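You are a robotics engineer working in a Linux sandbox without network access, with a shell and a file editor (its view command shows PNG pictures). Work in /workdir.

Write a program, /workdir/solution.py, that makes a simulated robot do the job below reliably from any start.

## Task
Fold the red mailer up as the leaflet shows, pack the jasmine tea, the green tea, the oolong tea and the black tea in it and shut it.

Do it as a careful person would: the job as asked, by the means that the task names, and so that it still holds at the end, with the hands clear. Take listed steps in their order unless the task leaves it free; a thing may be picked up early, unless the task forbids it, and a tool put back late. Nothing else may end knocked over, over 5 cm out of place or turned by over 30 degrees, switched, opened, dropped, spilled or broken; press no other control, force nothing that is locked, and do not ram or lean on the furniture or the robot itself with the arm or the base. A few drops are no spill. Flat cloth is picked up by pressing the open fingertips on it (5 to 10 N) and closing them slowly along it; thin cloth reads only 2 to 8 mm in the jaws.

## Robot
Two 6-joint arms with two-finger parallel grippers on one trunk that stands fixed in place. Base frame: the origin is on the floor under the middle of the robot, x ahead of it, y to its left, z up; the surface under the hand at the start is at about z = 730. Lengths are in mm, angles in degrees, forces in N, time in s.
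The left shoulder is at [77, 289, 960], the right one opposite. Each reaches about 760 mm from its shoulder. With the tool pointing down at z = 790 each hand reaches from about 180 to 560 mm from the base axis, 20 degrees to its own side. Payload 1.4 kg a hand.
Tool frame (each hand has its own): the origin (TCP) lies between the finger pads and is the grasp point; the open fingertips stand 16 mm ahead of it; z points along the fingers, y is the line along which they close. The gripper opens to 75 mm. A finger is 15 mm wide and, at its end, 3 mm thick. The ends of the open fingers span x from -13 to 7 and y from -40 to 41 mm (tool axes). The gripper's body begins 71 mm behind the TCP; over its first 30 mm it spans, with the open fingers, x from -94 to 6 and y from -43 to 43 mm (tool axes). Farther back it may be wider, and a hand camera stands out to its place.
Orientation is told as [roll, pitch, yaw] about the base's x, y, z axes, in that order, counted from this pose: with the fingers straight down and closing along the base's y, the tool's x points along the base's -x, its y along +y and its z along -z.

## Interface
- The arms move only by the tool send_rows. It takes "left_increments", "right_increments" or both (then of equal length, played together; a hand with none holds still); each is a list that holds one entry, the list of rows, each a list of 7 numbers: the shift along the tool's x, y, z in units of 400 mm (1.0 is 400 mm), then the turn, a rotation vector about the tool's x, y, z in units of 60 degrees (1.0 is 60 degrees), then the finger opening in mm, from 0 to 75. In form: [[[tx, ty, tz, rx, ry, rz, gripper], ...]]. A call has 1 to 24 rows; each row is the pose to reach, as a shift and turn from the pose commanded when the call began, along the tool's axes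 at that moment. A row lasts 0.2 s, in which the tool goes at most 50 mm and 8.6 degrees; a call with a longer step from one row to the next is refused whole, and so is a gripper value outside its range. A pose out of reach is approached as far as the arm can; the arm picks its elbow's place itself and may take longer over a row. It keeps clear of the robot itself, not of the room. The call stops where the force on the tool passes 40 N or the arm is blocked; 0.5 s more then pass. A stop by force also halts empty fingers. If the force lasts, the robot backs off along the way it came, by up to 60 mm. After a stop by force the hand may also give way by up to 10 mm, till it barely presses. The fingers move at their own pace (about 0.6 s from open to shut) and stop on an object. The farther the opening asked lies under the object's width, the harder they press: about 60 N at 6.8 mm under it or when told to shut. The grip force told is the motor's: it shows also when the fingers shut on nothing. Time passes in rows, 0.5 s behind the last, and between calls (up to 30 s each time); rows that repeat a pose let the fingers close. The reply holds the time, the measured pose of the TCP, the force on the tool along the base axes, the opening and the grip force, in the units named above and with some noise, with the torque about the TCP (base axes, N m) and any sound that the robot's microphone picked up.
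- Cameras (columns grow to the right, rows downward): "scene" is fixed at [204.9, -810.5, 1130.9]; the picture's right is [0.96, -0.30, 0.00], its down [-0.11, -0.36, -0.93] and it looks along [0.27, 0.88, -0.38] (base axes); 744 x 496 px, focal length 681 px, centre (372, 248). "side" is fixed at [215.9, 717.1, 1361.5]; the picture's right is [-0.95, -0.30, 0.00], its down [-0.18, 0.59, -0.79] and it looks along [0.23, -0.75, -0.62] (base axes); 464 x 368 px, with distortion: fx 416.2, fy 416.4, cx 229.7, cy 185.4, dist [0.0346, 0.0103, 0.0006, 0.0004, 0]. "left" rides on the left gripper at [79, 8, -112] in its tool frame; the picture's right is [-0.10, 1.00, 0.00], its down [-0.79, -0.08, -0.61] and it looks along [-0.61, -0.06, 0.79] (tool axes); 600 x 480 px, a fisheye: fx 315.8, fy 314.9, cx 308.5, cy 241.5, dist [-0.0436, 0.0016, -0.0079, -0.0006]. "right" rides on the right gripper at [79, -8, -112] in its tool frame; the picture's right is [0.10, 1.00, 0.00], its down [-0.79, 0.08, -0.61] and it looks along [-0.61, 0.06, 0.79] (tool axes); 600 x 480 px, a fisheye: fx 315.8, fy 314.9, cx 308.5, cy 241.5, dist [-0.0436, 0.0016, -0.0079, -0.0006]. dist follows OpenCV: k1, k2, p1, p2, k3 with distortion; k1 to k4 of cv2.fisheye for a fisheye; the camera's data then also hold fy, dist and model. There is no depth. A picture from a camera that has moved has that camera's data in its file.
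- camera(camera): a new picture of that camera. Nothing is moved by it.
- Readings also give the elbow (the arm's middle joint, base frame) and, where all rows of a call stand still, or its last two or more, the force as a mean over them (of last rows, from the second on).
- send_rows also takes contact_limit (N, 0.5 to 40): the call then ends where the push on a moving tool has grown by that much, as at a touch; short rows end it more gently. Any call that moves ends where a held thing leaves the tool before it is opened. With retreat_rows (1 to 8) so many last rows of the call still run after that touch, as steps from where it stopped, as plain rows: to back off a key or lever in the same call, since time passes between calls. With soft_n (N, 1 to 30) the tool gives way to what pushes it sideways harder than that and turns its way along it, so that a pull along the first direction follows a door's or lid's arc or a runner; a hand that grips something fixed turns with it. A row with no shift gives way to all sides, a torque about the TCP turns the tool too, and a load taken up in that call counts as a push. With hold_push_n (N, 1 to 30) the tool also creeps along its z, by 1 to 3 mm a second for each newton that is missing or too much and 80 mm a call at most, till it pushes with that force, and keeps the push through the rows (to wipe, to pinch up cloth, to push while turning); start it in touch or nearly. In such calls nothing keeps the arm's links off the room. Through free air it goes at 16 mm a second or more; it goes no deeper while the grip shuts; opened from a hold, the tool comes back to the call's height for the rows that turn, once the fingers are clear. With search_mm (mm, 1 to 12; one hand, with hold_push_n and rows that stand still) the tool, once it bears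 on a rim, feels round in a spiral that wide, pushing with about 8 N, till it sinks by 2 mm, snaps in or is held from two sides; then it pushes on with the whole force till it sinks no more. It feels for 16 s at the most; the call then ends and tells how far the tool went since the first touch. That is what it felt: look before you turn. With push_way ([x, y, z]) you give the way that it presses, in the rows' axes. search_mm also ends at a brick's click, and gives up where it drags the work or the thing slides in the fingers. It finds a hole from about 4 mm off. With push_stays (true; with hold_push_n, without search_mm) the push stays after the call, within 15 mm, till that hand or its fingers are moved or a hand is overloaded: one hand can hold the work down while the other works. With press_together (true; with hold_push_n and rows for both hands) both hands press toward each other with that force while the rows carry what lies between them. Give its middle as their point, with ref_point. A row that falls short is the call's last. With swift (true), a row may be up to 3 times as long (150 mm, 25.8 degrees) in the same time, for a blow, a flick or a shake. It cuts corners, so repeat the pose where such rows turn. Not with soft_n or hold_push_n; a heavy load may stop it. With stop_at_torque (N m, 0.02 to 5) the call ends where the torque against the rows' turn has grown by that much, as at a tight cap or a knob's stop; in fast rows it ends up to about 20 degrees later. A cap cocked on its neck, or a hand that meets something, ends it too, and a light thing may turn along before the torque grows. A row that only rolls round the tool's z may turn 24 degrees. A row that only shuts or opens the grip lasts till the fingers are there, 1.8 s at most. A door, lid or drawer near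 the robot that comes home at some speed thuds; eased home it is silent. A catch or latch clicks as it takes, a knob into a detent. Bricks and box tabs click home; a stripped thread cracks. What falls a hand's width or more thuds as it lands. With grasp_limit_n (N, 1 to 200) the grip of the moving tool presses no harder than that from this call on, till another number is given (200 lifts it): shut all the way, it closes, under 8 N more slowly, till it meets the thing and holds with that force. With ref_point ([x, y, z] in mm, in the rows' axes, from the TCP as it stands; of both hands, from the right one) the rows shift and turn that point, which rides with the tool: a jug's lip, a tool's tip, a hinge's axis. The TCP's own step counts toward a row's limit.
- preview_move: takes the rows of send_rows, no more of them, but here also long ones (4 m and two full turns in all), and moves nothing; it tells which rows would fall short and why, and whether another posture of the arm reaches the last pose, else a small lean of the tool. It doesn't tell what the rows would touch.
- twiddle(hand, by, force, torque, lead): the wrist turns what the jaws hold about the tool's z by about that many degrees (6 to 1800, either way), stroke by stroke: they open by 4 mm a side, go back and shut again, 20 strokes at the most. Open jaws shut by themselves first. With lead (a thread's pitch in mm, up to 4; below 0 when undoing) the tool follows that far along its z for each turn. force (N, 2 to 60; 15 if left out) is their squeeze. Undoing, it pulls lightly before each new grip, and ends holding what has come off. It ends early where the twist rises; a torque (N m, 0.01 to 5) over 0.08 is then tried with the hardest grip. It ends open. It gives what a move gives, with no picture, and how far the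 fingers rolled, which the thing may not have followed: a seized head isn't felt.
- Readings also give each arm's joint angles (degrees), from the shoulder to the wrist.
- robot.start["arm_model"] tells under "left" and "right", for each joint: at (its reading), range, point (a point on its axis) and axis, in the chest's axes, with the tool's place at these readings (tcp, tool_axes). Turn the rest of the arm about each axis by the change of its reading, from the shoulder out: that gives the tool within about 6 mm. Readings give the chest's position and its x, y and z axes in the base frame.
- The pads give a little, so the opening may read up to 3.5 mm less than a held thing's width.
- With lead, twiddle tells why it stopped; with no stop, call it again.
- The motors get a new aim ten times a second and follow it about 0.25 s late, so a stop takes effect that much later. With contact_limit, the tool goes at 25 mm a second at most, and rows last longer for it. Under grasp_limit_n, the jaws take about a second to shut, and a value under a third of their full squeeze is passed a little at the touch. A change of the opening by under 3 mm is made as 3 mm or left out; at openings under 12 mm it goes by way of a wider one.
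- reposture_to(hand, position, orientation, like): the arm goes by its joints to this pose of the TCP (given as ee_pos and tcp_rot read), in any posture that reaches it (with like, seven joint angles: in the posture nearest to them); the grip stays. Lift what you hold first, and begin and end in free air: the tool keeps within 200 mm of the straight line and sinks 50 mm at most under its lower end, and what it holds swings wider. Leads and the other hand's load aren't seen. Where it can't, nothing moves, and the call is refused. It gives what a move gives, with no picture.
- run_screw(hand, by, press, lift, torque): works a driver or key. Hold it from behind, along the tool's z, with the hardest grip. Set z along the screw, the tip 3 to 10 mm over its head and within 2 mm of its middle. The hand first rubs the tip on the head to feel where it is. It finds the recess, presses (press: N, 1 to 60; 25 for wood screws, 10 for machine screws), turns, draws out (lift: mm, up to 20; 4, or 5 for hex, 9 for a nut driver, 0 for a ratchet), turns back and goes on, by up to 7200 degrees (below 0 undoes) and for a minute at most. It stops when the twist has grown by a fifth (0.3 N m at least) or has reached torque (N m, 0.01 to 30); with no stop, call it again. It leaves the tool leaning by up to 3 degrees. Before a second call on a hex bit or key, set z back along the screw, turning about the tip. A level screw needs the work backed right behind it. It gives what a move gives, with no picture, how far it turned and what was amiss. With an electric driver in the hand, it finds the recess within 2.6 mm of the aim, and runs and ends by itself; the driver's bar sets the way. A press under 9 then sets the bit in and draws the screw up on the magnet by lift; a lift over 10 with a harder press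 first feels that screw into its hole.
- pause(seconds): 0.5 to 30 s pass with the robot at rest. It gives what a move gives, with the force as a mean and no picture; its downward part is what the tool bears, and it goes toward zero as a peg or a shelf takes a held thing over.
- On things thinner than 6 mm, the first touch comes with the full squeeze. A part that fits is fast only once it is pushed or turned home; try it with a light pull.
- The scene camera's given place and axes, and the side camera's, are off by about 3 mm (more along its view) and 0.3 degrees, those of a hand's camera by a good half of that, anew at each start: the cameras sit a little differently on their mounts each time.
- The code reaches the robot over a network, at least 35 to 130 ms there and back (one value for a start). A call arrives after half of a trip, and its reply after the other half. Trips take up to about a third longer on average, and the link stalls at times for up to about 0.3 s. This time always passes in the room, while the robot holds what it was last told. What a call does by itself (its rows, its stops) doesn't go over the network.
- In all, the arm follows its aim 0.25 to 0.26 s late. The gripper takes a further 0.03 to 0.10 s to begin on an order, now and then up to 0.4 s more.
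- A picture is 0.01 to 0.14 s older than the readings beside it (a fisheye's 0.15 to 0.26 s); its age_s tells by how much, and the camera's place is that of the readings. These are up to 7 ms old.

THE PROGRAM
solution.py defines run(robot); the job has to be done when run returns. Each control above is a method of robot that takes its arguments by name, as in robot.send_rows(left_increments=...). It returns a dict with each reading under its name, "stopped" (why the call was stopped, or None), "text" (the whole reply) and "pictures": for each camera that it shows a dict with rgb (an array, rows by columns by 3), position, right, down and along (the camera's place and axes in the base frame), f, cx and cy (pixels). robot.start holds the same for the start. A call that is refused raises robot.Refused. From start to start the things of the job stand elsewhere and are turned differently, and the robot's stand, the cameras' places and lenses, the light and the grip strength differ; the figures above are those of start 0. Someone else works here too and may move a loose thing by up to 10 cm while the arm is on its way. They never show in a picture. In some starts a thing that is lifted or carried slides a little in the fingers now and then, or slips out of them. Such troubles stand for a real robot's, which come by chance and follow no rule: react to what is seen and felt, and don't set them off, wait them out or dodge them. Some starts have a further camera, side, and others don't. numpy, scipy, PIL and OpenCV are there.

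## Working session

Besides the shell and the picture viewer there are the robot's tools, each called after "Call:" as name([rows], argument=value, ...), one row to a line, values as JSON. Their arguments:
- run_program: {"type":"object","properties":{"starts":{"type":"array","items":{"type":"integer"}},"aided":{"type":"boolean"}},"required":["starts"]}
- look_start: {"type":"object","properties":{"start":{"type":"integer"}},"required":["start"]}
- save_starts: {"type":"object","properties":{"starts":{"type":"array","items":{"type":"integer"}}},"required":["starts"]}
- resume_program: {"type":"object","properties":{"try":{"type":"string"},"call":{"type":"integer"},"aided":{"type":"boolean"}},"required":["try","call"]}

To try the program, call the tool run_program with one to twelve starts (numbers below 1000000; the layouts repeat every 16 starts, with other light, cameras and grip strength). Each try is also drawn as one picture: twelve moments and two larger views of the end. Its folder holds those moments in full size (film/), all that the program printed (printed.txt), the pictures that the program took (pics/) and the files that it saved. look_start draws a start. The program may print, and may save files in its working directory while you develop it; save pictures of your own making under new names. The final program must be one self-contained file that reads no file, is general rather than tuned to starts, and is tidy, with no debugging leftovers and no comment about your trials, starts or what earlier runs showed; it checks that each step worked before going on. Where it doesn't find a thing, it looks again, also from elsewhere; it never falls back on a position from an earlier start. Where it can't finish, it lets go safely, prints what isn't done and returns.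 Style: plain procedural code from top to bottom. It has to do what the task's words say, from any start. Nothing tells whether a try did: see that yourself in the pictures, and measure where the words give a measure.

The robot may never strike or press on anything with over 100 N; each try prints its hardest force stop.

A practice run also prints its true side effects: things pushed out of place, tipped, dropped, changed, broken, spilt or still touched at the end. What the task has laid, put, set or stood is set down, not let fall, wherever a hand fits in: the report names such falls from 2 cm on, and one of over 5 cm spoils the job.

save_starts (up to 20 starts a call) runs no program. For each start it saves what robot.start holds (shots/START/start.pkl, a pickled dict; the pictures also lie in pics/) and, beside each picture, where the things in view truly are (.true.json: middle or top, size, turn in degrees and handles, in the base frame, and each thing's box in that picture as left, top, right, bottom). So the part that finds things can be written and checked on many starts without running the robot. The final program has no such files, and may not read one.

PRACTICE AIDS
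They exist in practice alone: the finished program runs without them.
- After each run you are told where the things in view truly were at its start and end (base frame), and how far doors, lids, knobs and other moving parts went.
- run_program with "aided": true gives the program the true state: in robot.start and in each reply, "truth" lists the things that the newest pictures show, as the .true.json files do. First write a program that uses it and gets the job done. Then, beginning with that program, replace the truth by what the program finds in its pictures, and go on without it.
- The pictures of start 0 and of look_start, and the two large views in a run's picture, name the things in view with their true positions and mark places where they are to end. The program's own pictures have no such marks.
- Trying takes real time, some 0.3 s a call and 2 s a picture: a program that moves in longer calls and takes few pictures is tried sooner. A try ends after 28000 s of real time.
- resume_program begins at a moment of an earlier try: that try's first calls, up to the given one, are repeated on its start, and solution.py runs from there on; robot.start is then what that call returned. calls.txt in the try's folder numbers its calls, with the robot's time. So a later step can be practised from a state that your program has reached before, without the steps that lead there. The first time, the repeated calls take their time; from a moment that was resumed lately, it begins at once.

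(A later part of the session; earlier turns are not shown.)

```bash
cd /workdir; cmp solution.py old/solution_133.py && echo same; wc solution.py; ls runs | tail -15; ls runs/133_start65; cat runs/133_start65/printed.txt; cat runs/133_start69/printed.txt
```

```text
same
 2020 13085 92492 solution.py
132_start61
132_start62
132_start63
133_start64
133_start65
133_start66
133_start67
133_start68
133_start69
133_start70
133_start71
133_start72
133_start73
133_start74
133_start75
calls.txt
film
film.png
pics
printed.txt
solution.py
Trying again because the crease of the left inner stands at only 18 degrees.
Trying again because the crease of the front stands at only 15 degrees.
Trying again because the mailer has slid in the right hand.
Trying again because the left wall is not between the jaws.
Trying again because the hands would meet.
Trying again because the hands would meet.
Stopped because the hands would meet. Not done: roll in the left wall, roll in the right wall, pack the jasmine tea, pack the green tea, pack the oolong tea, pack the black tea, fold the flaps of the lid, fold the last wing, shut the lid.
Trying again because the move ended early: stopped in row 4 (right hand): the held thing left the tool; the commanded pose is now the measured one.
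The mailer is folded, packed and shut.
```

```bash
cd /workdir; cat src/f_steps.py
```

```text
# ---------------------------------------------------------------- finding things

def find_and_calibrate():
    """Find the flat blank, and learn from pictures of it how the arms and the cameras truly stand."""
    s.sightings = []
    for a in s.arm.values():
        a.true, a.mount, a.aim = a.read, a.told_mount, forward(a.read, a.aim_q)[0]
    s.box, _ = find_blank([snap(c, s.robot.start['pictures'][c]) for c in s.fixed])
    for h in HANDS:
        park(h)
    views = [snap(c) for c in s.fixed]
    box, share = find_blank(views)
    trace(f'blank {share:.2f}')
    if share < .3:
        box, share = find_blank(views + [snap(h) for h in HANDS])
    if share < .2:
        raise Trouble('the mailer is not to be seen')
    s.box = fit_mailer(views, box, {}, (10, 10, 4), {}, (3, .3), (12, 8, 6, 6)).box
    for c in s.fixed:
        sight(c)
    middle = apply(s.box, [50, 0, 0])
    shift = np.clip((middle - [440, 0, 0]) * [.6, .6, 0], [-35, -70, 0], [25, 70, 0])
    for h in HANDS:
        for x, y, z, yaw, pitch, lean in ((430, 150, 860, -10, 15, 40), (440, 60, 830, 10, 20, 0), (400, -20, 820, 45, 40, 5),
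                                          (330, 60, 830, 95, 5, 0), (430, 70, 810, 90, 42, -5), (450, 140, 810, 30, 0, 25)):
            poses = [at(shift * k + [x, SIDE[h] * y, z], attitude(h, yaw, pitch, lean), frame=np.eye(4)) for k in (1, .5, 0)]
            travel(h, max(poses, key=lambda M: min(ease(h, [M]), 10)), 60, hold=3)
            if sight(h) and len(s.sightings) % 2 == 0:
                calibrate()
        park(h)
    calibrate()
    trace(f'calibrated {len(s.sightings)} {s.box[:3, 3]} {heading(s.box):.1f}')
    box = s.box
    survey(())
    if min(sum(seen[0] == h for seen in s.sightings) for h in HANDS) < 4 or max(np.divide(apart(box, s.box), (4, 1.5))) > 1:
        raise Trouble('the calibration has failed')
    s.box, s.calibrated = box, True


def find_teas():
    """Find the teas that are not yet packed; for one that is not seen well, look from elsewhere too."""
    names, views = [n for n in TEA_TINT if n not in dict(s.packed)], [snap(c) for c in s.fixed]
    for x, y, z, pitch, sure in ((335, 300, 920, 3, .56), (290, 390, 900, 0, .52), (450, 200, 940, 10, .3)):
        for h in HANDS:
            travel(h, rigid([x, SIDE[h] * y, z], turn(Y, -pitch) @ DOWN), 75, hold=3)
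        views += [snap(h) for h in HANDS]
        for name in names[:]:
            place, quality = find_tea(name, views, (455, 0, s.table), (235 if sure > .5 else 280, 520))
            trace(f'{name} {place[:2, 3]} {heading(place):.0f} {quality:.2f}')
            if quality > sure:
                s.teas[name] = place
                names.remove(name)
        if not names:
            break
    for h in HANDS:
        park(h)
    if names:
        raise Trouble(f'the {names[0]} is not to be seen')


# ---------------------------------------------------------------- the teas

def tea_grasp(yaw, pitch, lean, height):
    """The tool across a tea's width, in the tea's frame."""
    return at([0, 0, height], turn(Z, yaw) @ turn(Y, -pitch) @ turn(X, lean), frame=np.eye(4))


def crowding(name, place):
    """How unwelcome a place is for a tea because of the other teas."""
    return sum(max(0, 100 - norm((place - M)[:2, 3])) / 3 for n, M in s.teas.items() if n != name)


def plan_tea(name, goals, pitches):
    """The hand, grasp and goal that serve best to move a tea; goals are (place, how unwelcome)."""
    place, best = s.teas[name], (-99,)
    for h, yaw, pitch, lean in product(HANDS, (90, -90), pitches, (0, 6, -6, 12, -12, 20, -20)):
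        unhandy = abs(pitch - pitches[0]) / 15 + (lean / 7) ** 2 + 2 * (SIDE[h] * place[1, 3] < 0)
        unhandy += 9 * s.missed.count((name, h, pitch))
        if 14 - unhandy > best[0]:
            G, level = (tea_grasp(yaw, pitch, k, 6 + abs(lean) / 3.5) for k in (lean, 0))
            pick = min(ease(h, [place @ G, backed(place @ G, 35, 25)], 72, name), 14)
            for goal, unwelcome in goals:
                if pick - unhandy - unwelcome > best[0]:
                    goal = goal @ rigid(0, turn(Z, -yaw))
                    score = min(pick, ease(h, [goal @ level, backed(goal @ level, 30)], 56, name)) - unhandy - unwelcome
                    best = max(best, (score, h, pitch, G, level, goal), key=lambda b: b[0])
    trace(f'plan {name} {best[0]:.0f} {best[1:3]}')
    return best


def in_box(place):
    return bool(s.latched) and (np.abs(local(place)[:2, 3]) < (56, 88)).all()


def over_box():
    """The tool pose from which a hand's camera sees the whole floor of the box."""
    return at([-12, 0, 170], turn(Y, -15))


def see_tea(h, name, near, span):
    """Bring a tea's place up to date from a hand's camera; tells how far and by what angle it lies from near."""
    place, quality = find_tea(name, [snap(h)], near[:3, 3], (span, span))
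    trace(f'close {name} {place[:2, 3]} {heading(place):.0f} {quality:.2f} {apart(place, near)[0]:.0f}')
    if quality < (.45 if in_box(near) else .3):
        s.teas.pop(name, None)
        raise Trouble(f'the {name} is not where it was')
    s.teas[name] = place @ rigid(0, turn(Z, 180 * (abs(wrap(heading(place) - heading(near))) > 90)))
    return apart(s.teas[name], near)


def move_tea(name, goals, pitches=(15, 0, 30, 42), height=35):
    """Pick a tea up and set it down on the best of the goals, whose x axes give the way of its long side."""
    for _ in range(4):
        score, *choice = plan_tea(name, goals, pitches)
        if score < -6:
            raise Trouble(f'the {name} is out of reach')
        h, pitch, G, level, goal = choice
        gap, lift = (58, 70) if in_box(s.teas[name]) else (72 - .6 * apart(G, level)[1], 40)
        park(OTHER[h])
        travel(h, backed(s.teas[name] @ G, 35, lift - 15), gap, hold=3)
        if max(np.divide(see_tea(h, name, s.teas[name], 130), (20, 15))) < 1:
            break
    a, place = s.arm[h], s.teas[name]
    s.missed.append((name, h, pitch))
    go(h, backed(place @ G, 20, lift - 25), backed(place @ G, 3, 8), place @ G, step=10, hold=2)
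    trace('round', h)
    if not 38 < grip(h, 10) < 52:
        raise Trouble(f'the {h} hand has missed the {name}')
    trace('tea', h)
    a.holds, s.missed = (name, level), []
    del s.teas[name]
    go(h, backed(a.aim, lift / 8, lift), step=15)
    M = goal @ level
    if in_box(goal):
        seat = local(goal)
        approach(h, local(backed(M, height / 3, height)), a.gap)
        goal = s.box @ seat
        M = goal @ level
    travel(h, backed(M, height / 3, height), hold=3)
    trace('above', h)
    go(h, backed(M, 3, height / 3), backed(M, up=8), step=10, hold=1)
    go(h, backed(M, up=-1), step=3, hold=2)
    trace('down', h)
    a.holds, s.teas[name] = None, goal
    go(h, a.aim, gap=[54], hold=0)
    go(h, backed(a.aim, 6, height / 2), backed(a.aim, height / 3, height), step=15, hold=3)
    if in_box(goal):
        travel(h, over_box(), 75, hold=3)
    see_tea(h, name, goal, 30)


def station(y, heading, x=405):
    return on_table(x, y, heading)


def work_room():
    """A map, 4 mm to the pixel, of how far each spot of the table is from where the mailer and the hands will go."""
    mask = np.ones((240, 360), np.uint8)
    blank = [panel[3] for panel in PANELS.values()]
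    left, right, wing, walls = ([(u0, v0), (u1, v0), (u1, v1), (u0, v1)] for u0, u1, v0, v1 in (
        (-30, 40, 200, 248), (-30, 40, -248, -200), (150, 225, 130, 215), (-115, 130, -190, 190)))
    first, second = station(40, 6, s.work_x), station(45, 22, s.work_x)
    uses = [(dragged(first, t), blank + [left if s.first == L else right]) for t in np.linspace(0, 1, 15)]
    uses += [(first, [left, right]), (second, blank + [wing])]
    uses += [(station(*p), [walls]) for p in ((35, 10), (-10, 20), (35, -13), (-25, 14))]
    for box, shapes in uses:
        for shape in shapes:
            points = apply(box, np.c_[shape, np.zeros(len(shape))])
            cv2.fillPoly(mask, [np.int32((points[:, 1::-1] + [720, 0]) * 4)], 0, shift=4)
    return cv2.distanceTransform(mask, cv2.DIST_L2, 5) * 4


def tea_outline(place):
    return apply(place, [(x, y, 0) for x in (-23, 0, 23) for y in (-35, 0, 35)])


def make_room():
    """Move the teas that lie where the folding needs room a little aside."""
    find_teas()
    blank = apply(s.box, RIM_POINT)
    s.far = max(640, blank[:, 0].max() + 10)
    s.work_x = np.clip(s.far - 285, 355, 372)
    teas, s.teas, middle = s.teas, {}, station(40, 6, s.work_x)
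    s.first = max(HANDS, key=lambda side: min(plan_lift(side)[0], plan_drag(side, middle)[0] / 4) + 3 * SIDE[side])
    s.teas = teas
    known = np.vstack([blank] + [tea_outline(place) for place in s.teas.values()])
    low, high = known.min(0), known.max(0)
    free = work_room()

    def clearance(place):
        i = np.clip((tea_outline(place)[:, :2] + [0, 720]) / 4 + .5, 0, [239, 359]).astype(int)
        return free[i[:, 0], i[:, 1]].min()

    for name in sorted(s.teas, key=lambda n: clearance(s.teas[n])):
        place = s.teas[name]
        if clearance(place) < 8:
            goals = []
            for x in np.arange(max(low[0] + 40, 270), high[0] - 30, 15):
                for y in np.arange(low[1] + 14, 480, 15):
                    goal = on_table(x, y, np.degrees(np.arctan2(y - 300, x - 60)) * (y > 0))
                    tight = max(0, 20 - clearance(goal @ rigid(0, turn(Z, 90))))
                    goals.append((goal, norm((goal - place)[:2, 3]) / 100 + tight / 2 + crowding(name, goal)))
            goals = sorted(goals, key=lambda g: g[1])[:40:4]
            move_tea(name, [(goal, unwelcome - goals[0][1]) for goal, unwelcome in goals])


# ---------------------------------------------------------------- the folding

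def handles(h):
    """The grasps by which a hand can hold the mailer at its own side, the usual one first."""
    if h in s.latched:
        return [('floor', at([0, SIDE[h] * 89, 35], turn(Y, -pitch), frame=np.eye(4))) for pitch in (35, 15, 0)]
    return [(h + ' inner', grasp(h + ' inner', -10, 30, slant)) for slant in (25, 8, -8)]


def handy(h, handle, box):
    """How well a hand can take such a grasp, or leave it, with the mailer at box."""
    M = box @ carried(handle[0], s.angles) @ handle[1]
    return min(16, ease(h, [M, backed(M, 40, 3)]))


def seize(h, name, G):
    take(h, name, G, force=20 if h in s.latched else 40, unsure={} if h in s.latched else {name: 6})
    if h not in s.latched and bend(h + ' outer') > 10:
        swing([h], {h + ' outer': 0, name: 58})


def slide(h, goal):
    if max(np.divide(apart(s.box, goal), (12, 4))) > 1:
        if not s.arm[OTHER[h]].holds:
            park(OTHER[h])
        swing([h], {}, goal, down=2)


def hold(h, place):
    """The hand takes its own side of the mailer, the other lets go, and the mailer is slid to place and pressed down.
    Where the hand cannot get at its side, the mailer is first brought to a better place."""
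    other, usual = OTHER[h], handles(h)[0]
    if not s.arm[h].holds:
        held = s.arm[other].holds
        if held and held[0].endswith('inner'):
            slide(other, max((between(s.box, place, t) for t in (0, .25, .5, .75, 1)),
                             key=lambda box: min(handy(h, usual, box), handy(other, held, box))))
            anchor(other)
        elif not held and handy(h, usual, s.box) < 5:
            k, handle = max(((k, handle) for k in HANDS for handle in handles(k) if k in s.latched or bend(k + ' top') < 20),
                            key=lambda choice: handy(*choice, s.box), default=(h, usual))
            seize(k, *handle)
            slide(k, station(15, 0, 415))
            let_go(k)
        seize(h, *usual)
    if s.arm[other].holds:
        let_go(other)
    slide(h, place)
    anchor(h)


def plan_lift(side):
    """The hand and attitude that serve best to give the flat inner wall of a side its first bend."""
    g, options = SIDE[side], []
    for h in HANDS:
        for yaw, u in product((0, 180), (0, 20)):
            for pitch in (25, 17, 33, 10, 41):
                rot = turn(Z, yaw) @ turn(Y, -pitch)
                poses = [lever_pose((u, g * 151), -g * Y, rot, *k) for k in ((0, 72), (-10, 72, 55), (23, 56), (46, 44))]
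                poses.append(rigid(-40 * X) @ poses[0])  # where the command lies while the fingertip presses
                options.append((min(ease(h, poses, 72), 14) - abs(pitch - 25) / 8 - abs(u) / 8 - 2 * (h != side), h, rot, u))
    return max(options, key=lambda o: o[0])


def dragged(goal, t):
    """The mailer's place part way to goal; a wide turn is made mostly before it comes near the robot."""
    shifted = between(s.box, goal, t ** 2 if apart(s.box, goal)[1] > 75 else t)
    return rigid(shifted[:3, 3], between(s.box, goal, t)[:3, :3])


def plan_drag(side, goal):
    """The hand and grasp that bring the mailer farthest toward goal by a side's inner wall, and how far that is."""
    g, name = SIDE[side], side + ' inner'
    grasps = [(h, grasp(name, 0, 27, slant * toe, toe), abs(slant - 22) / 8 + 3 * (h != side))
              for h in HANDS for toe in (1, -1) for slant in (25, 12, 38, 0)]

    def holding(h, G, t, angle, gap=5):
        box = dragged(goal, t)
        M = box @ carried(name, {name: angle}) @ G
        return ease(h, [M] if gap == 5 else [backed(rigid(box[:3, 1] * g * 36 * (angle < 50)) @ M, 40 * (angle > 50), 20)], gap)

    options = []
    for h, G, unhandy in grasps:
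        least, way = holding(h, G, 0, 48 if bend(name) < 45 else 68, 36), 0
        for t in np.linspace(0, 1, 11):
            here = min(least, holding(h, G, t, 80))
            if here < 6:
                break
            least, way = here, t
        curl = 0 if side in s.curled else np.clip(max(holding(h, G, t, 135) for t in (0, way)), 0, 14)
        options.append((way * 30 + min(least, 14) + curl - unhandy, h, G, way))
    score, h, G, way = max(options, key=lambda o: o[0])
    if way < 1:
        way = max((min(10, holding(h, G, t, 58, 30), max(min(holding(k, K, t, 68, 36), holding(k, K, min(t + .3, 1), 80))
                                                         for k, K, _ in grasps)), t) for t in np.arange(0, way + .01, .1))[1]
    curl = max((min(holding(h, G, t, 135), 14), t) for t in (0, way))
    return score, h, G, way, None if curl[0] < 5 or side in s.curled else curl[1]


def free_hand(h):
    if s.arm[h].holds:
        let_go(h)
    if not s.arm[OTHER[h]].holds:
        park(OTHER[h])


def curl_side(side):
    """Bend the inner wall of a side up, bring the mailer to the middle by it and crease it well."""
    g, name = SIDE[side], side + ' inner'
    goal = station(40, 6, s.work_x)
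    if bend(name) < 23:
        _, h, rot, u = plan_lift(side)
        trace(f'lift {side} {h} {u} {rot[:, 2]}')
        free_hand(h)
        wrench(h, name, (u, g * 151), 62, rot, (46, 46))
    for _ in range(4):
        _, h, G, way, curl = plan_drag(side, goal)
        trace(f'take {side} {h} {way:.1f} {curl}')
        free_hand(h)
< truncated lines 328-373 >
... {'back': 147, wing: -16})
    swing([L], {'back': 76, wing: -4})
    let_go(L, back=60)
    s.angles.update({'back': 66, wing: 0})
    survey([L], {'back': 10, 'lid': 4, wing: 8})
    require('back', 55)


def raise_front():
    """Crease the front wall, push it over, and press it down hard enough for it to stand upright."""
    hold(R, station(35, 10, 416))
    if bend('front') < 17:
        wrench(L, 'front', (-50, 50), 64, attitude(L, 90, 25), (24, 34, 34))
    if bend('front') < 62:
        rot, point = attitude(L, 90, 20, -25), (2, -18, 16)
        travel(L, at([-130, 40, 25], rot, point), 36)
        go(L, at([-120, 40, 9], rot, point), step=10)
        overfold(L, 'front', 40, 45, [(11, rot), (90, rot), (155, attitude(L, 90, 20, -10)), (100, rot)], point)
        go(L, backed(s.arm[L].aim, 40, 30), force=np.zeros(3), hold=2)
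        s.angles['front'] = 76
    A, B = aimed(L, 0, 30, -90), aimed(L, 0, 10, -90)
    approach(L, local(backed(arc('front', 30, 50, [(65, A), (100, A)])[0][0], 30, 20)), 0, {'front': 8})
    require('front', 55)
    poses, forces = arc('front', 30, 50, [(min(62, bend('front') - 10), A), (100, A), (143, B)])
    go(L, backed(poses[0], 15, 10), poses[0], step=10)
    push(L, poses, forces)
    go(L, arc('front', 30, 50, [(140, B), (158, B)])[0][-1], force=s.box[:3, :3] @ [.3, 0, -.95] * 26, step=4, lever=TIP, hold=11)
    trace('forced', L)
    slipped = tip(L)[2] < 6
    go(L, poses[-1], force=forces[-1], lever=TIP, step=5, hold=0)
    push(L, poses[:1:-1], np.zeros((len(poses) - 2, 3)))
    go(L, backed(s.arm[L].aim, 30, 20), hold=2)
    if not slipped:
        s.angles.update({'front': 89, 'left front ear': -34, 'right front ear': -34})
    survey([L], {'front': 6, 'left front ear': 10, 'right front ear': 10, 'back': 3})
    require('front', 78)


def fold_front_ear(h):
    fold(h, h + ' front ear', -82, 38, [(-56, -10, 15, -85), (-40, -10, 15, -85), (20, -45, 45, -105), (90, -100, 40, -95),
                                        (168, -110, 40, -95), (110, -100, 40, -95)], 78)


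def right_front(h):
    """Push the front wall upright again."""
    rot = aimed(h, 0, 30, -90)
    keys = [(min(62, bend('front') - 8), rot), (96, rot), (78, rot)]
    first = arc('front', SIDE[h] * 40, 45, keys)[0][0]
    travel(h, backed(first, 15, 15), 0)
    go(h, first, step=10)
    overfold(h, 'front', SIDE[h] * 40, 45, keys)
    s.angles['front'] = 89
    go(h, backed(s.arm[h].aim, 30, 40), force=np.zeros(3), hold=2)


def astride(h, v, z, tilt, u=34, point=TIP):
    return at([u, SIDE[h] * v, z], turn(X, -SIDE[h] * tilt) @ turn(Y, -54), point)


def raise_side(h):
    """Carry the outer wall of a side upright once, so that it stays raised."""
    if not s.arm[h].holds:
        take(h, h + ' inner', grasp(h + ' inner', -10, 30, 25))
    for outer, inner in ((30, 45), (60, 28), (94, 12), (50, 45)):
        swing([h], {h + ' outer': outer, h + ' inner': inner}, hold=0)
    let_go(h, back=25, up=28)
    s.angles.update({h + ' outer': 38, h + ' inner': 52})


def roll_side(h):
    """Scoop the side up between the open jaws, roll its inner wall in over the ears and rock it home."""
    if rolled(h):
        approach(h, local(astride(h, 80, 75, 6)), 50)
    else:
        if bend(h + ' outer') < 33:
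            raise_side(h)
        approach(h, local(astride(h, 186, 54, 50)), 48, {h + ' outer': 8, h + ' inner': 8, 'front': 4, 'back': 4})
        require(h + ' outer', 30)
        for v, z, tilt, gap in ((160, 59, 50, 48), (130, 68, 50, 48), (103, 68, 48, 50), (74, 62, 45, 52), (73, 50, 31, 46)):
            go(h, astride(h, v, z, tilt), gap=gap, step=10, hold=0)
            trace(str((v, z)), h)
            if tilt == 45 and not s.latched:
                s.angles.update({h + ' outer': 85, h + ' top': 60, h + ' inner': 60})
                swing([OTHER[h]], {'back': 89}, down=6)
    for v, z, tilt, gap in ((74, 42, 17, 39), (76.5, 36, 6, 32), (84.5, 31, 0, 15)):
        go(h, astride(h, v, z, tilt), gap=gap, step=10, hold=0)
        trace(str((v, z)), h)
    s.angles.update({h + ' outer': 90, h + ' top': 85, h + ' inner': 95, h + ' front ear': 90, h + ' back ear': 90})


def bear(h, poses):
    """Go through the poses while pressing down with 30 N, and then drop the push; a stop only ends the press."""
    with suppress(Trouble):
        follow(h, poses, hold=0, hold_push_n=30, push_way=(s.arm[h].command[:3, :3].T @ -Z).tolist())
    trace('bore', h, THROAT)
    rest(h)


def flatten(h):
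    """Shut the jaws on the double wall so that they press it flat, but lightly, for it has to slide in them."""
    forces = []
    for gap in (7, 7, 7.4) * 3:
        go(h, s.arm[h].aim, gap=[12], hold=1)
        go(h, s.arm[h].aim, gap=[gap], hold=1)
        forces.append(call('pause', seconds=1)[h + '_gripper_force'])
        trace('flat', h, THROAT)
        if opening(h) < 8.5 and 4 < forces[-1] < 15:
            return
    if max(forces) < 1.5:
        raise Trouble(f'the {h} wall is not between the jaws')


def latch(h):
    """Press the ridge of a side down with the gripper's throat: first with the inner wall hanging free, which sets the
    ridge's crease, and then with the wall squeezed flat, so that both tabs click into their slots."""
    heard, inward = s.heard, s.box[:3, 1] * -SIDE[h] * 2

    def pose(roll, z=62):
        return astride(h, 86, z, -roll, -42, THROAT)

    go(h, pose(4, 68), step=4, lever=THROAT, grasp_limit_n=200)
    for _ in range(5):
        go(h, pose(5), force=-Z * 10, hold=2)
        go(h, pose(3), gap=[24], hold=2)
        go(h, pose(3), force=inward - Z * 24, hold=2)
        bear(h, [pose(roll) for roll in [3] * 8 + [5, 6, 4, 2] * 4])
        if s.heard < heard + 2:
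            go(h, pose(1, 64), force=-Z * 2, lever=THROAT, gap=[18], hold=2)
            flatten(h)
            go(h, pose(1), force=inward - Z * 22, hold=2)
            bear(h, [pose(1)] * 10)
        if s.heard >= heard + 2:
            s.latched.add(h)
            break
    go(h, astride(h, 89, 72, 0, -42, THROAT), gap=[30], hold=0)
    go(h, backed(s.arm[h].aim, up=45), hold=2)
    if h not in s.latched:
        raise Trouble(f'the {h} wall has not clicked home')
    s.angles.update({'front': 90, 'back': 90})
    survey([h], {'front': 4, 'back': 4})


def left_ears():
    if bend('front') < 55:
        raise_front()
    hold(R, station(-10, 20, 416))
    survey([L], {'back': 3})
    fold_front_ear(L)
    fold(L, 'left back ear', 87, 36, [(-22, -90, 45, 30), (30, -90, 45, 30), (90, -45, 40, 35), (168, -10, 50, 20),
                                      (110, -45, 42, 30)], 78)


def right_ears():
    """The back ear is bent only half way, to serve as a handle."""
    hold(L, station(30, -15, 420))
    survey([R], {'back': 3})
    fold(R, 'right back ear', 87, 36, [(-20, -90, 45, 10), (35, -75, 45, 10), (90, -52, 44, 32), (112, -45, 45, 32),
                                       (70, -60, 45, 25)], 48)
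    fold_front_ear(R)
    right_front(R)


def rolled(h):
    return bend(h + ' outer') > 70 and bend(h + ' top') + bend(h + ' inner') > 140


def left_wall():
    """The right hand holds the back wall upright by its ear while the left hand rolls its side in."""
    if L in s.latched:
        return
    place = station(38, -12, 408)
    if bend('left top') < 20:
        if min(bend('left front ear'), bend('left back ear')) < 65:
            left_ears()
            right_ears()
        hold(L, place)
        survey([R], {'right back ear': 5, 'back': 5, 'front': 4})
    take(R, 'right back ear', grasp('right back ear', 90, 34, -36))
    swing([R], {'back': 89 if rolled(L) else 77}, None if s.arm[L].holds else place, down=6)
    roll_side(L)
    latch(L)


def lean_lid(h):
    """Push the upright lid back a little, so that its wing is out of the way of the side."""
    rot = aimed(h, -50, 60, -60)
    front, back = (at(apply(carried('lid', {'back': 90, 'lid': lid}), [200, SIDE[h] * 65, 2]), rot) for lid in (26, -30))
    travel(h, front, 0)
    go(h, back, step=12, hold=2)
    trace('leant', h)
    go(h, front, step=20)
    s.angles['lid'] = -6


def right_wall():
    if R in s.latched:
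        return
    hold(L, station(-25, 14))
    survey([R], {'right back ear': 5, 'back': 4, 'lid': 3})
    if not rolled(R):
        if bend('right front ear') < 65:
            fold_front_ear(R)
        if bend('lid') > 4 or 12 < bend('right outer') < 33:
            lean_lid(R)
        fold(R, 'right back ear', 97, 36, [(0, -50, 46, -95), (168, -50, 46, -95), (110, -50, 46, -95)], 78)
    roll_side(R)
    let_go(L)
    park(L)
    latch(R)


def leave_at(place, within):
    """See that the box stands at place, with both hands off it."""
    if max(np.divide(apart(s.box, place), (within, within / 2.5))) > 1 or s.arm[R].holds or s.arm[L].holds:
        hold(R, place)
        let_go(R)
        survey(HANDS, {'back': 2, 'lid': 3})


def look_into_box(name):
    """Look for a tea in the box: on its floor, or on top of the others."""
    travel(L, over_box(), 75, hold=3)
    place, quality = find_tea(name, [snap(L)], apply(s.box, [0, 0, 2 + 20 * (len(s.packed) > 1)]), (70, 90))
    trace(f'inside {name} {local(place)[:3, 3]} {quality:.2f}')
    if quality > .45 and in_box(place):
        s.teas[name] = place
    park(L)


def seated(name, slots):
    offsets = [inv(slot) @ s.teas[name] for slot, _ in slots]
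    return any((np.abs(D[:3, 3]) < (15, 10, 5)).all() and abs(wrap(heading(D) - 90, 180)) < 14 for D in offsets)


def pack(name):
    """Lay a tea into the box: two lie side by side on the floor, two on top of them."""
    leave_at(station(0, 0), 30)
    if name not in s.teas:
        look_into_box(name)
    if name not in s.teas:
        find_teas()
    layer, second = divmod(len(s.packed), 2)
    sides = [-s.packed[-1][1]] if second else [1, -1]

    def slots():
        return [(s.box @ rigid([1, g * 31, 2 + 20 * layer]), 1. * (g * s.teas[name][1, 3] < 0)) for g in sides]

    for _ in range(3):
        if not seated(name, slots()):
            if plan_tea(name, slots(), [36])[0] < 9 and not in_box(s.teas[name]):
                spots = [on_table(x, np.sign(s.teas[name][1, 3]) * y, 0) for x in (380, 440, 500) for y in (200, 260)]
                move_tea(name, [(spot, crowding(name, spot)) for spot in spots])
            move_tea(name, slots(), [36], 66 - 16 * layer)
    if not seated(name, slots()):
        raise Trouble(f'the {name} does not lie in its place')
    s.packed.append((name, np.sign(local(s.teas.pop(name))[1, 3])))


def fold_wing(h):
    fold(h, h + ' wing', 161, 38, [(-25, -50, 50, 50), (90, -45, 60, 45), (177, -22, 71, 42), (115, -40, 62, 45)], 85)


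def fold_flaps():
    """The right hand holds the lid through its wing while the left hand folds the other wing and the tuck flap."""
    leave_at(station(8, -8, 392), 12)
    take(R, 'right wing', grasp('right wing', 165, -12, -15), {'right wing': 0}, (0, -75, 20), 40, 50,
         {'lid': 3, 'right wing': 6, 'left wing': 6})
    swing([R], {'lid': max(bend('lid'), 0)})
    anchor(R, 4)
    fold_wing(L)
    fold(L, 'tuck', -40, 43, [(-24, 0, 35, 0), (90, 0, 35, 0), (155, 0, 55, 0), (105, 0, 55, 0)], 77)


def fold_last_wing():
    """The left hand holds the front wall while the right hand folds its wing."""
    if not s.arm[R].holds:
        leave_at(station(8, -8, 392), 20)
    G = inv(carried('front', s.angles)) @ at([-55, 45, 40], pointing(-90, 40, -90), frame=np.eye(4))
    take(L, 'front', G, {}, (-8, 18, 32), 24)
    anchor(L, 8)
    if s.arm[R].holds:
        let_go(R, 40, 75)
    fold_wing(R)
    let_go(L, 24, 40)


def corner(h, lid, tuck, tilt, slack=0, radius=35):
    """The tool pose and opening that put the near fingertip on the tuck flap and the far finger behind the lid."""
    front = apply(carried('tuck', {'back': 90, 'lid': lid, 'tuck': tuck}), [224 + radius, 0, 0])
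    inner, lean = 180 - tuck - lid + tilt, max(0, lid - tilt)
    gap = radius * (sin(inner) + cos(inner) * sin(lean) / cos(lean)) + 2 + slack
    return at(front, pointing(0, tilt, -SIDE[h] * 90), (2, -SIDE[h] * gap / 2, 16)), gap


def on_lid(h, lid, tilt, gap, back=33):
    """The tool pose that puts the far fingertip on the lid."""
    B = apply(carried('lid', {'back': 90, 'lid': lid}), [224 - back, 0, 0])
    return at(B, pointing(0, tilt, -SIDE[h] * 90), (2, SIDE[h] * gap / 2, 16))


def tuck_in(h):
    """Pinch the tuck flap toward the lid, and carry both down till the flap is behind the front wall."""
    def tilt(lid):
        return np.interp(lid, [10, 70], [18, 48])

    leave_at(station(8, -8, 392), 22)
    park(OTHER[h])
    rot, point = pointing(0, tilt(bend('lid')), -SIDE[h] * 90), (2, -SIDE[h] * 27, 16)
    keys = [(min(bend('tuck'), 90) - 15, rot), (136, rot)]
    approach(h, local(backed(arc('tuck', 0, 36, keys, point)[0][0], 20)), 54)
    poses, forces = arc('tuck', 0, 36, keys, point)
    go(h, poses[0], step=10, grasp_limit_n=12)
    way = np.array([sin(bend('lid')), 0, -cos(bend('lid'))])
    shift = lead(h, poses, [s.box[:3, :3] @ way * 1.7 * norm(force) for force in forces], point)
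    trace('rammed', h, point)
    if apart(tool(h), poses[-1])[0] > 13:
        raise Trouble('the finger has slipped off the tuck flap')
    start = max(bend('lid'), 0)
    poses, gaps = zip(*[corner(h, start, 136, tilt(start), slack) for slack in (15, 10, 5, 0)])
    follow(h, [rigid(shift) @ M for M in poses], gaps, [s.arm[h].force], hold=3)
    trace('pinched', h)
    if opening(h) > gaps[-1] + 9:
        raise Trouble('the tuck flap does not give way')
    for part in np.array_split(np.linspace(start, 70, int((70 - start) / 4.6) + 2)[1:], 3 if start < 25 else 1):
        if part[-1] == 70 and start < 25:
            s.angles.update({'lid': part[0] - 5, 'tuck': 136})
            survey((), {'lid': 3})
        poses, gaps = zip(*[corner(h, lid, 136, tilt(lid)) for lid in part])
        follow(h, poses, gaps, -Z * 2, hold=1)
        trace(f'carried {apply(inv(s.box) @ poses[-1], TIP)}', h)
    follow(h, [on_lid(h, 71 + k, 44 - 5.5 * k, gap) for k, gap in enumerate(np.linspace(28, 66, 9))], 66, hold=0)
    trace('opened', h)


def shut(h):
    """Bring the lid down with its flaps inside the walls, and press it home."""
    point = (2, SIDE[h] * 33, 16)
    if bend('lid') < 62:
        tuck_in(h)
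    else:
        approach(h, local(backed(on_lid(h, bend('lid'), 0, 66), up=25)), 66)
        go(h, on_lid(h, min(bend('lid'), 78), 0, 66), on_lid(h, 78, 0, 66), step=6, hold=0)
    follow(h, [on_lid(h, lid, 0, 66) for lid in (82, 86, 90)], forces=-Z * 8, lever=point, hold=4)
    trace('pressed', h, point)
    height = tip(h, point)[2]
    go(h, backed(s.arm[h].aim, up=60), force=[np.zeros(3)], step=10, hold=3)
    trace('free', h)
    s.angles.update({'lid': min(90, 134 - .75 * height), 'tuck': 90, 'left wing': 90, 'right wing': 90})
    park(h)
    survey(HANDS, {'lid': 10})
    require('lid', 80)
    if height > 63:
        raise Trouble('the lid does not go all the way down')
```

```bash
cd /workdir; cat src/e_job.py
```

```text
# ---------------------------------------------------------------- basic moves

def bend(name):
    return s.angles.get(name, 0)


def aimed(h, azimuth, tilt, spin):
    """An attitude given for the left hand, mirrored for the right."""
    return pointing(SIDE[h] * azimuth, tilt, SIDE[h] * spin)


def park(h):
    travel(h, rigid([330, SIDE[h] * 230, 1010], turn(Y, -25) @ turn(X, -SIDE[h] * 10) @ DOWN))


def grip(h, force):
    """Shut the jaws with that force, wait till they stand still, and tell their opening."""
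    go(h, s.arm[h].aim, gap=[0], hold=2, grasp_limit_n=force)
    for _ in range(5):
        before = opening(h)
        call('pause', seconds=.5)
        if before - opening(h) < .5:
            break
    return opening(h)


def estimate(views, box, angles, unsure, loose):
    """The mailer's place and creases that fit the views: sought near box and, if that fits badly, far and wide."""
    fits = []
    for span in (0, 120):
        place, bent = scan_mailer(views, box, angles, {n: unsure.get(n, 3) for n in loose}, span)
        fine = {n: min(unsure.get(n, 5), 5) for n in loose if n in unsure or bent[n] != angles.get(n, 0)}
        fits.append(fit_mailer(views, place, bent, (4, 4, 2), fine, (1, .3), (8, 6, 4, 3)))
        if fits[-1].quality > .72:
            break
    return max(fits, key=lambda fit: fit.quality - .05 * (fit is not fits[0]))


def loose_creases():
    fast = {f'{h} {n}' for h in s.latched for n in ('outer', 'inner', 'front ear', 'back ear')} | {'left top', 'right top'}
    held = [a.holds[0] for a in s.arm.values() if a.holds and a.holds[0] in PANELS]
    fast |= {n for name in held for n in lineage(name) if 'inner' in n or 'outer' in n}
    return [n for n in NAMES[1:] if n not in fast and (len(s.latched) < 2 or n not in ('front', 'back'))]


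def survey(hands, unsure=None, views=()):
    """Look, and bring the mailer's place and its creases up to date; unsure tells by how much a crease may be off."""
    fit = estimate([*views, *map(snap, (*s.fixed, *hands))], s.box, s.angles, unsure or {}, loose_creases())
    if fit.quality < .4:
        raise Trouble('the mailer does not look as it should')
    fit.moved = max(np.divide(apart(s.box, fit.box), (12, 5))) > 1
    s.box, s.angles = fit.box, fit.angles
    for h, a in s.arm.items():
        if a.holds and a.holds[0] in PANELS and apart(s.box @ carried(a.holds[0], s.angles) @ a.holds[1], a.aim)[0] > 18:
            raise Trouble(f'the mailer has slid in the {h} hand')
    return fit


def approach(h, pose, gap, unsure=None):
    """Travel to a pose given in the mailer's frame, and look from there whether the mailer is still where it was."""
    for _ in range(3):
        travel(h, s.box @ pose, gap, hold=3)
        if not survey([h], unsure).moved:
            return
    raise Trouble('the mailer does not keep its place')


def local(M):
    return inv(s.box) @ M


def require(name, least):
    if bend(name) < least:
        raise Trouble(f'the crease of the {name} stands at only {bend(name):.0f} degrees')


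def lever_pose(foot, inward, rot, roll, gap, up=0):
    """The hand with its inner fingertip on foot, rolled about that tip so that the outer finger rises."""
    side = np.sign((rot @ DOWN)[:, 1] @ inward)
    return at(np.array([*foot[:2], 2 + up]), turn(np.cross(Z, inward), roll) @ rot, (5, side * gap / 2, 16))


def wrench(h, name, foot, width, rot, rolls):
    """Crease a flat flap with one hand: a fingertip pins the card at foot and the other finger lifts the flap's edge.
    Where that finger slips over the edge, it is dipped lower at the next stroke."""
    inward = -np.array([*PANELS[name][2], 0.])
    side = np.sign((rot @ DOWN)[:, 1] @ inward)
    foot, shift, dip, strokes = np.array([*foot, 0.]), np.zeros(3), -1.8, list(rolls)

    def pose(roll, gap, up=0):
        return lever_pose(foot + shift, inward, rot, roll, gap, up)

    approach(h, local(pose(-10, 72, 55)), 72)
    go(h, pose(0, 72, 25), hold=2)
    while strokes and dip > -7:
        for _ in range(3):
            go(h, pose(dip, 72, -1), step=8, gap=[72])
            go(h, pose(dip, 72), force=-Z * 10.3 / max(norm(rot[:2, 2]), .515), lever=(2, side * 28, 16), hold=2)
            miss = (tip(h, (5, side * 36, 16)) - foot) * [1, 1, 0]
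            if abs(miss @ inward) < 3 and norm(miss) < 9:
                break
            shift -= miss * .8
            go(h, pose(0, 72, 6), force=[np.zeros(3)])
        roll = strokes[0] / 2
        path = [pose(dip, width)] * 8 + [pose(k, width) for k in np.linspace(dip, roll, int(roll / 6) + 2)[1:]]
        follow(h, path, [0], lever=(4, side * 29, 16), hold=0, grasp_limit_n=8)
        gap = opening(h)
        if gap > .55 * width:
            roll = strokes.pop(0)
            go(h, pose(roll, gap), lever=(5, side * gap / 2, 16), hold=0)
        else:
            dip -= 1.5
        trace('top', h, (5, side * (opening(h) / 2 + 1), 16))
        go(h, pose(roll, 72, 3), gap=[72], force=np.zeros(3), hold=2)
        shift -= miss * .8
        go(h, pose(0, 72, 6), hold=0)
    go(h, pose(-10, 72, 55), hold=2)
    s.angles[name] = .6 * rolls[-1]
    survey([h], {name: 15})
    require(name, .5 * rolls[-1])


def sprung(most):
    """Where a crease comes to rest after it has been bent that far."""
    return max(0, .58 * (most - 15))


def arc(name, along, radius, keys, point=TIP):
    """Tool poses that lead a point of the tool along a panel's outer face as it turns; keys are (angle, attitude)."""
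    _, p, d, _ = PANELS[name]
    spot = np.array([*p, -1.]) + np.array([*d, 0]) * radius + np.abs([d[1], d[0], 0]) * along
    poses, forces = [], []
    for (a, A), (b, B) in zip(keys, keys[1:]):
        count = int(max(abs(b - a) / 11, np.degrees(norm(rotvec(A.T @ B))) / 6)) + 1
        for t in np.arange(len(poses) > 0, count + 1) / count:
            angle = a + (b - a) * t
            C = carried(name, {**s.angles, name: angle})
            spring = max(0, angle - max(bend(name), sprung(max(k for k, _ in keys) if b < a else angle)))
            poses.append(at(apply(C, spot), A @ unrotvec(rotvec(A.T @ B) * t), point))
            forces.append(s.box[:3, :3] @ C[:3, 2] * CREASE[name.split()[-1]] * (spring + min(spring, 15)) / radius)
    return poses, forces


def push(h, poses, forces, point=TIP, hold=0):
    """Lead a point of the tool along poses with these forces, while a hand that holds the mailer braces against them."""
    plans, other = {h: plan(h, poses, forces=forces, lever=point, hold=hold)}, s.arm[OTHER[h]]
    if other.holds:
        pushes = [(apply(M, point), force * [1, 1, 0]) for M, force in zip(poses, forces)]
        plans[OTHER[h]] = plan(OTHER[h], [other.aim] * len(poses), hold=hold, against=pushes)
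    play(plans)


def lead(h, poses, forces, point=TIP):
    """Push along poses, and every few rows shift the path by what the finger has lagged. Tells the last shift."""
    shift = np.zeros(3)
    for rows in np.array_split(np.arange(len(poses)), (len(poses) + 2) // 3) + [[-1]]:
        push(h, [rigid(shift) @ poses[i] for i in rows], [forces[i] for i in rows], point, hold=1)
        lag = apply(poses[rows[-1]], point) - apply(tool(h), point)
        shift += .8 * lag
        shift *= min(1, 20 / norm(shift))
    return shift


def overfold(h, name, along, radius, keys, point=TIP):
    """Push a panel over with a fingertip, far enough for its crease to stay upright, and let it come back."""
    poses, forces = arc(name, along, radius, keys, point)
    top = int(np.argmax(norm(forces, axis=1))) + 1
    shift = lead(h, poses[:top], forces[:top], point)
    trace('over', h, point)
    push(h, [rigid(shift * k) @ M for k, M in zip(np.linspace(.7, 0, len(poses) - top), poses[top:])], forces[top:], point)
    s.angles[name] = max(bend(name), sprung(max(k for k, _ in keys)))


def sweep(h, name, along, radius, table):
    """Bring the shut fingers behind a flap from its free edge and overfold it; the table holds (angle, *attitude)."""
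    angles, attitudes = zip(*[(row[0], aimed(h, *row[1:])) for row in table])
    start = max(angles[0], min(bend(name), 80) - 20)
    k = max(1, np.searchsorted(angles[:np.argmax(angles)], start + 1))
    first = between(rigid(0, attitudes[k - 1]), rigid(0, attitudes[k]), (start - angles[k - 1]) / (angles[k] - angles[k - 1]))
    keys = [(start, first[:3, :3]), *zip(angles[k:], attitudes[k:])]
    travel(h, backed(arc(name, along, 62, keys)[0][0], 10, 10), 0)
    go(h, *(arc(name, along, r, keys)[0][0] for r in (62, radius)), step=12)
    overfold(h, name, along, radius, keys)
    go(h, backed(s.arm[h].aim, 55, 10), force=np.zeros(3), hold=2)


def fold(h, name, along, radius, table, enough):
    """Sweep a flap over till its crease is seen to stay at enough degrees. A sweep that has shoved the mailer does not count."""
    parent = PANELS[name][0]
    for _ in range(3):
        before, wall = bend(name), bend(parent)
        if before < enough:
            sweep(h, name, along, radius, table)
            s.angles[parent] = wall - 12 * ('ear' in name and bend(name) > 70 and not s.latched)
            if survey([h], {name: 10, parent: 8 if 'ear' in name else 4}).moved:
                s.angles[name] = min(before, bend(name))
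    require(name, enough - 6)


def mixed(first, last, t):
    return {n: first.get(n, 0) * (1 - t) + last.get(n, first.get(n, 0)) * t for n in {**first, **last}}


def clear_of_table(M, gap, height=8):
    """The tool pose M, lifted so far that the open hand keeps that height above the table."""
    balls = hand_balls(gap)
    return backed(M, up=max(0, s.table + height - (apply(M, balls[:, :3])[:, 2] - balls[:, 3]).min()))


def take(h, name, G, angles=None, way=None, gap=30, force=40, unsure=None):
    """Bring the open jaws round a panel, along the fingers or from the given way, and grip it with its creases at angles."""
    def poses():
        M = s.box @ carried(name, {**s.angles, **(angles or {})}) @ G
        inside = clear_of_table(M, gap)
        return M, inside, backed(inside, 40) if way is None else rigid(s.box[:3, :3] @ way) @ inside

    approach(h, local(backed(poses()[2], up=15)), gap, unsure)
    M, inside, outside = poses()
    go(h, backed(outside, up=3), inside, step=10, hold=2)
    grip(h, force)
    go(h, M, hold=1)
    trace('took', h)
    if not .7 < opening(h) < 12:
        raise Trouble(f'the {h} hand has missed the {name}')
    s.angles.update(angles or {})
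    s.arm[h].holds = name, G


def held_path(h, angles, box, count):
    name, G = s.arm[h].holds
    return [between(s.box, box, t) @ carried(name, mixed(s.angles, angles, t)) @ G for t in np.arange(1, count + 1) / count]


def swing(hands, angles, box=None, hold=1, down=0):
    """Bend creases to these angles, and slide the mailer to box, by the panels that the hands hold."""
    box = s.box if box is None else box
    count = int(max(sum(abs(v - bend(n)) for n, v in angles.items()) / 7, *np.divide(apart(s.box, box), (20, 4)))) + 1
    play({h: plan(h, held_path(h, angles, box, count), forces=[-Z * down], hold=hold, lever=(0, 0, 0)) for h in hands})
    s.box = box
    s.angles.update(angles)
    trace('swung', hands[0])


def anchor(h, force=9):
    """Press the side that the hand holds down on the table."""
    go(h, s.arm[h].aim, force=-Z * force, lever=(2, 0, 42), hold=2)


def let_go(h, gap=30, back=45, up=10):
    """Stop pushing, open the jaws and draw them back."""
    a = s.arm[h]
    a.holds = None
    if a.force.any():
        go(h, a.aim, force=np.zeros(3), hold=1)
    go(h, a.aim, gap=[gap], hold=0)
    go(h, backed(a.aim, back, up), step=15, hold=1)


def trace(*what):
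    pass
```

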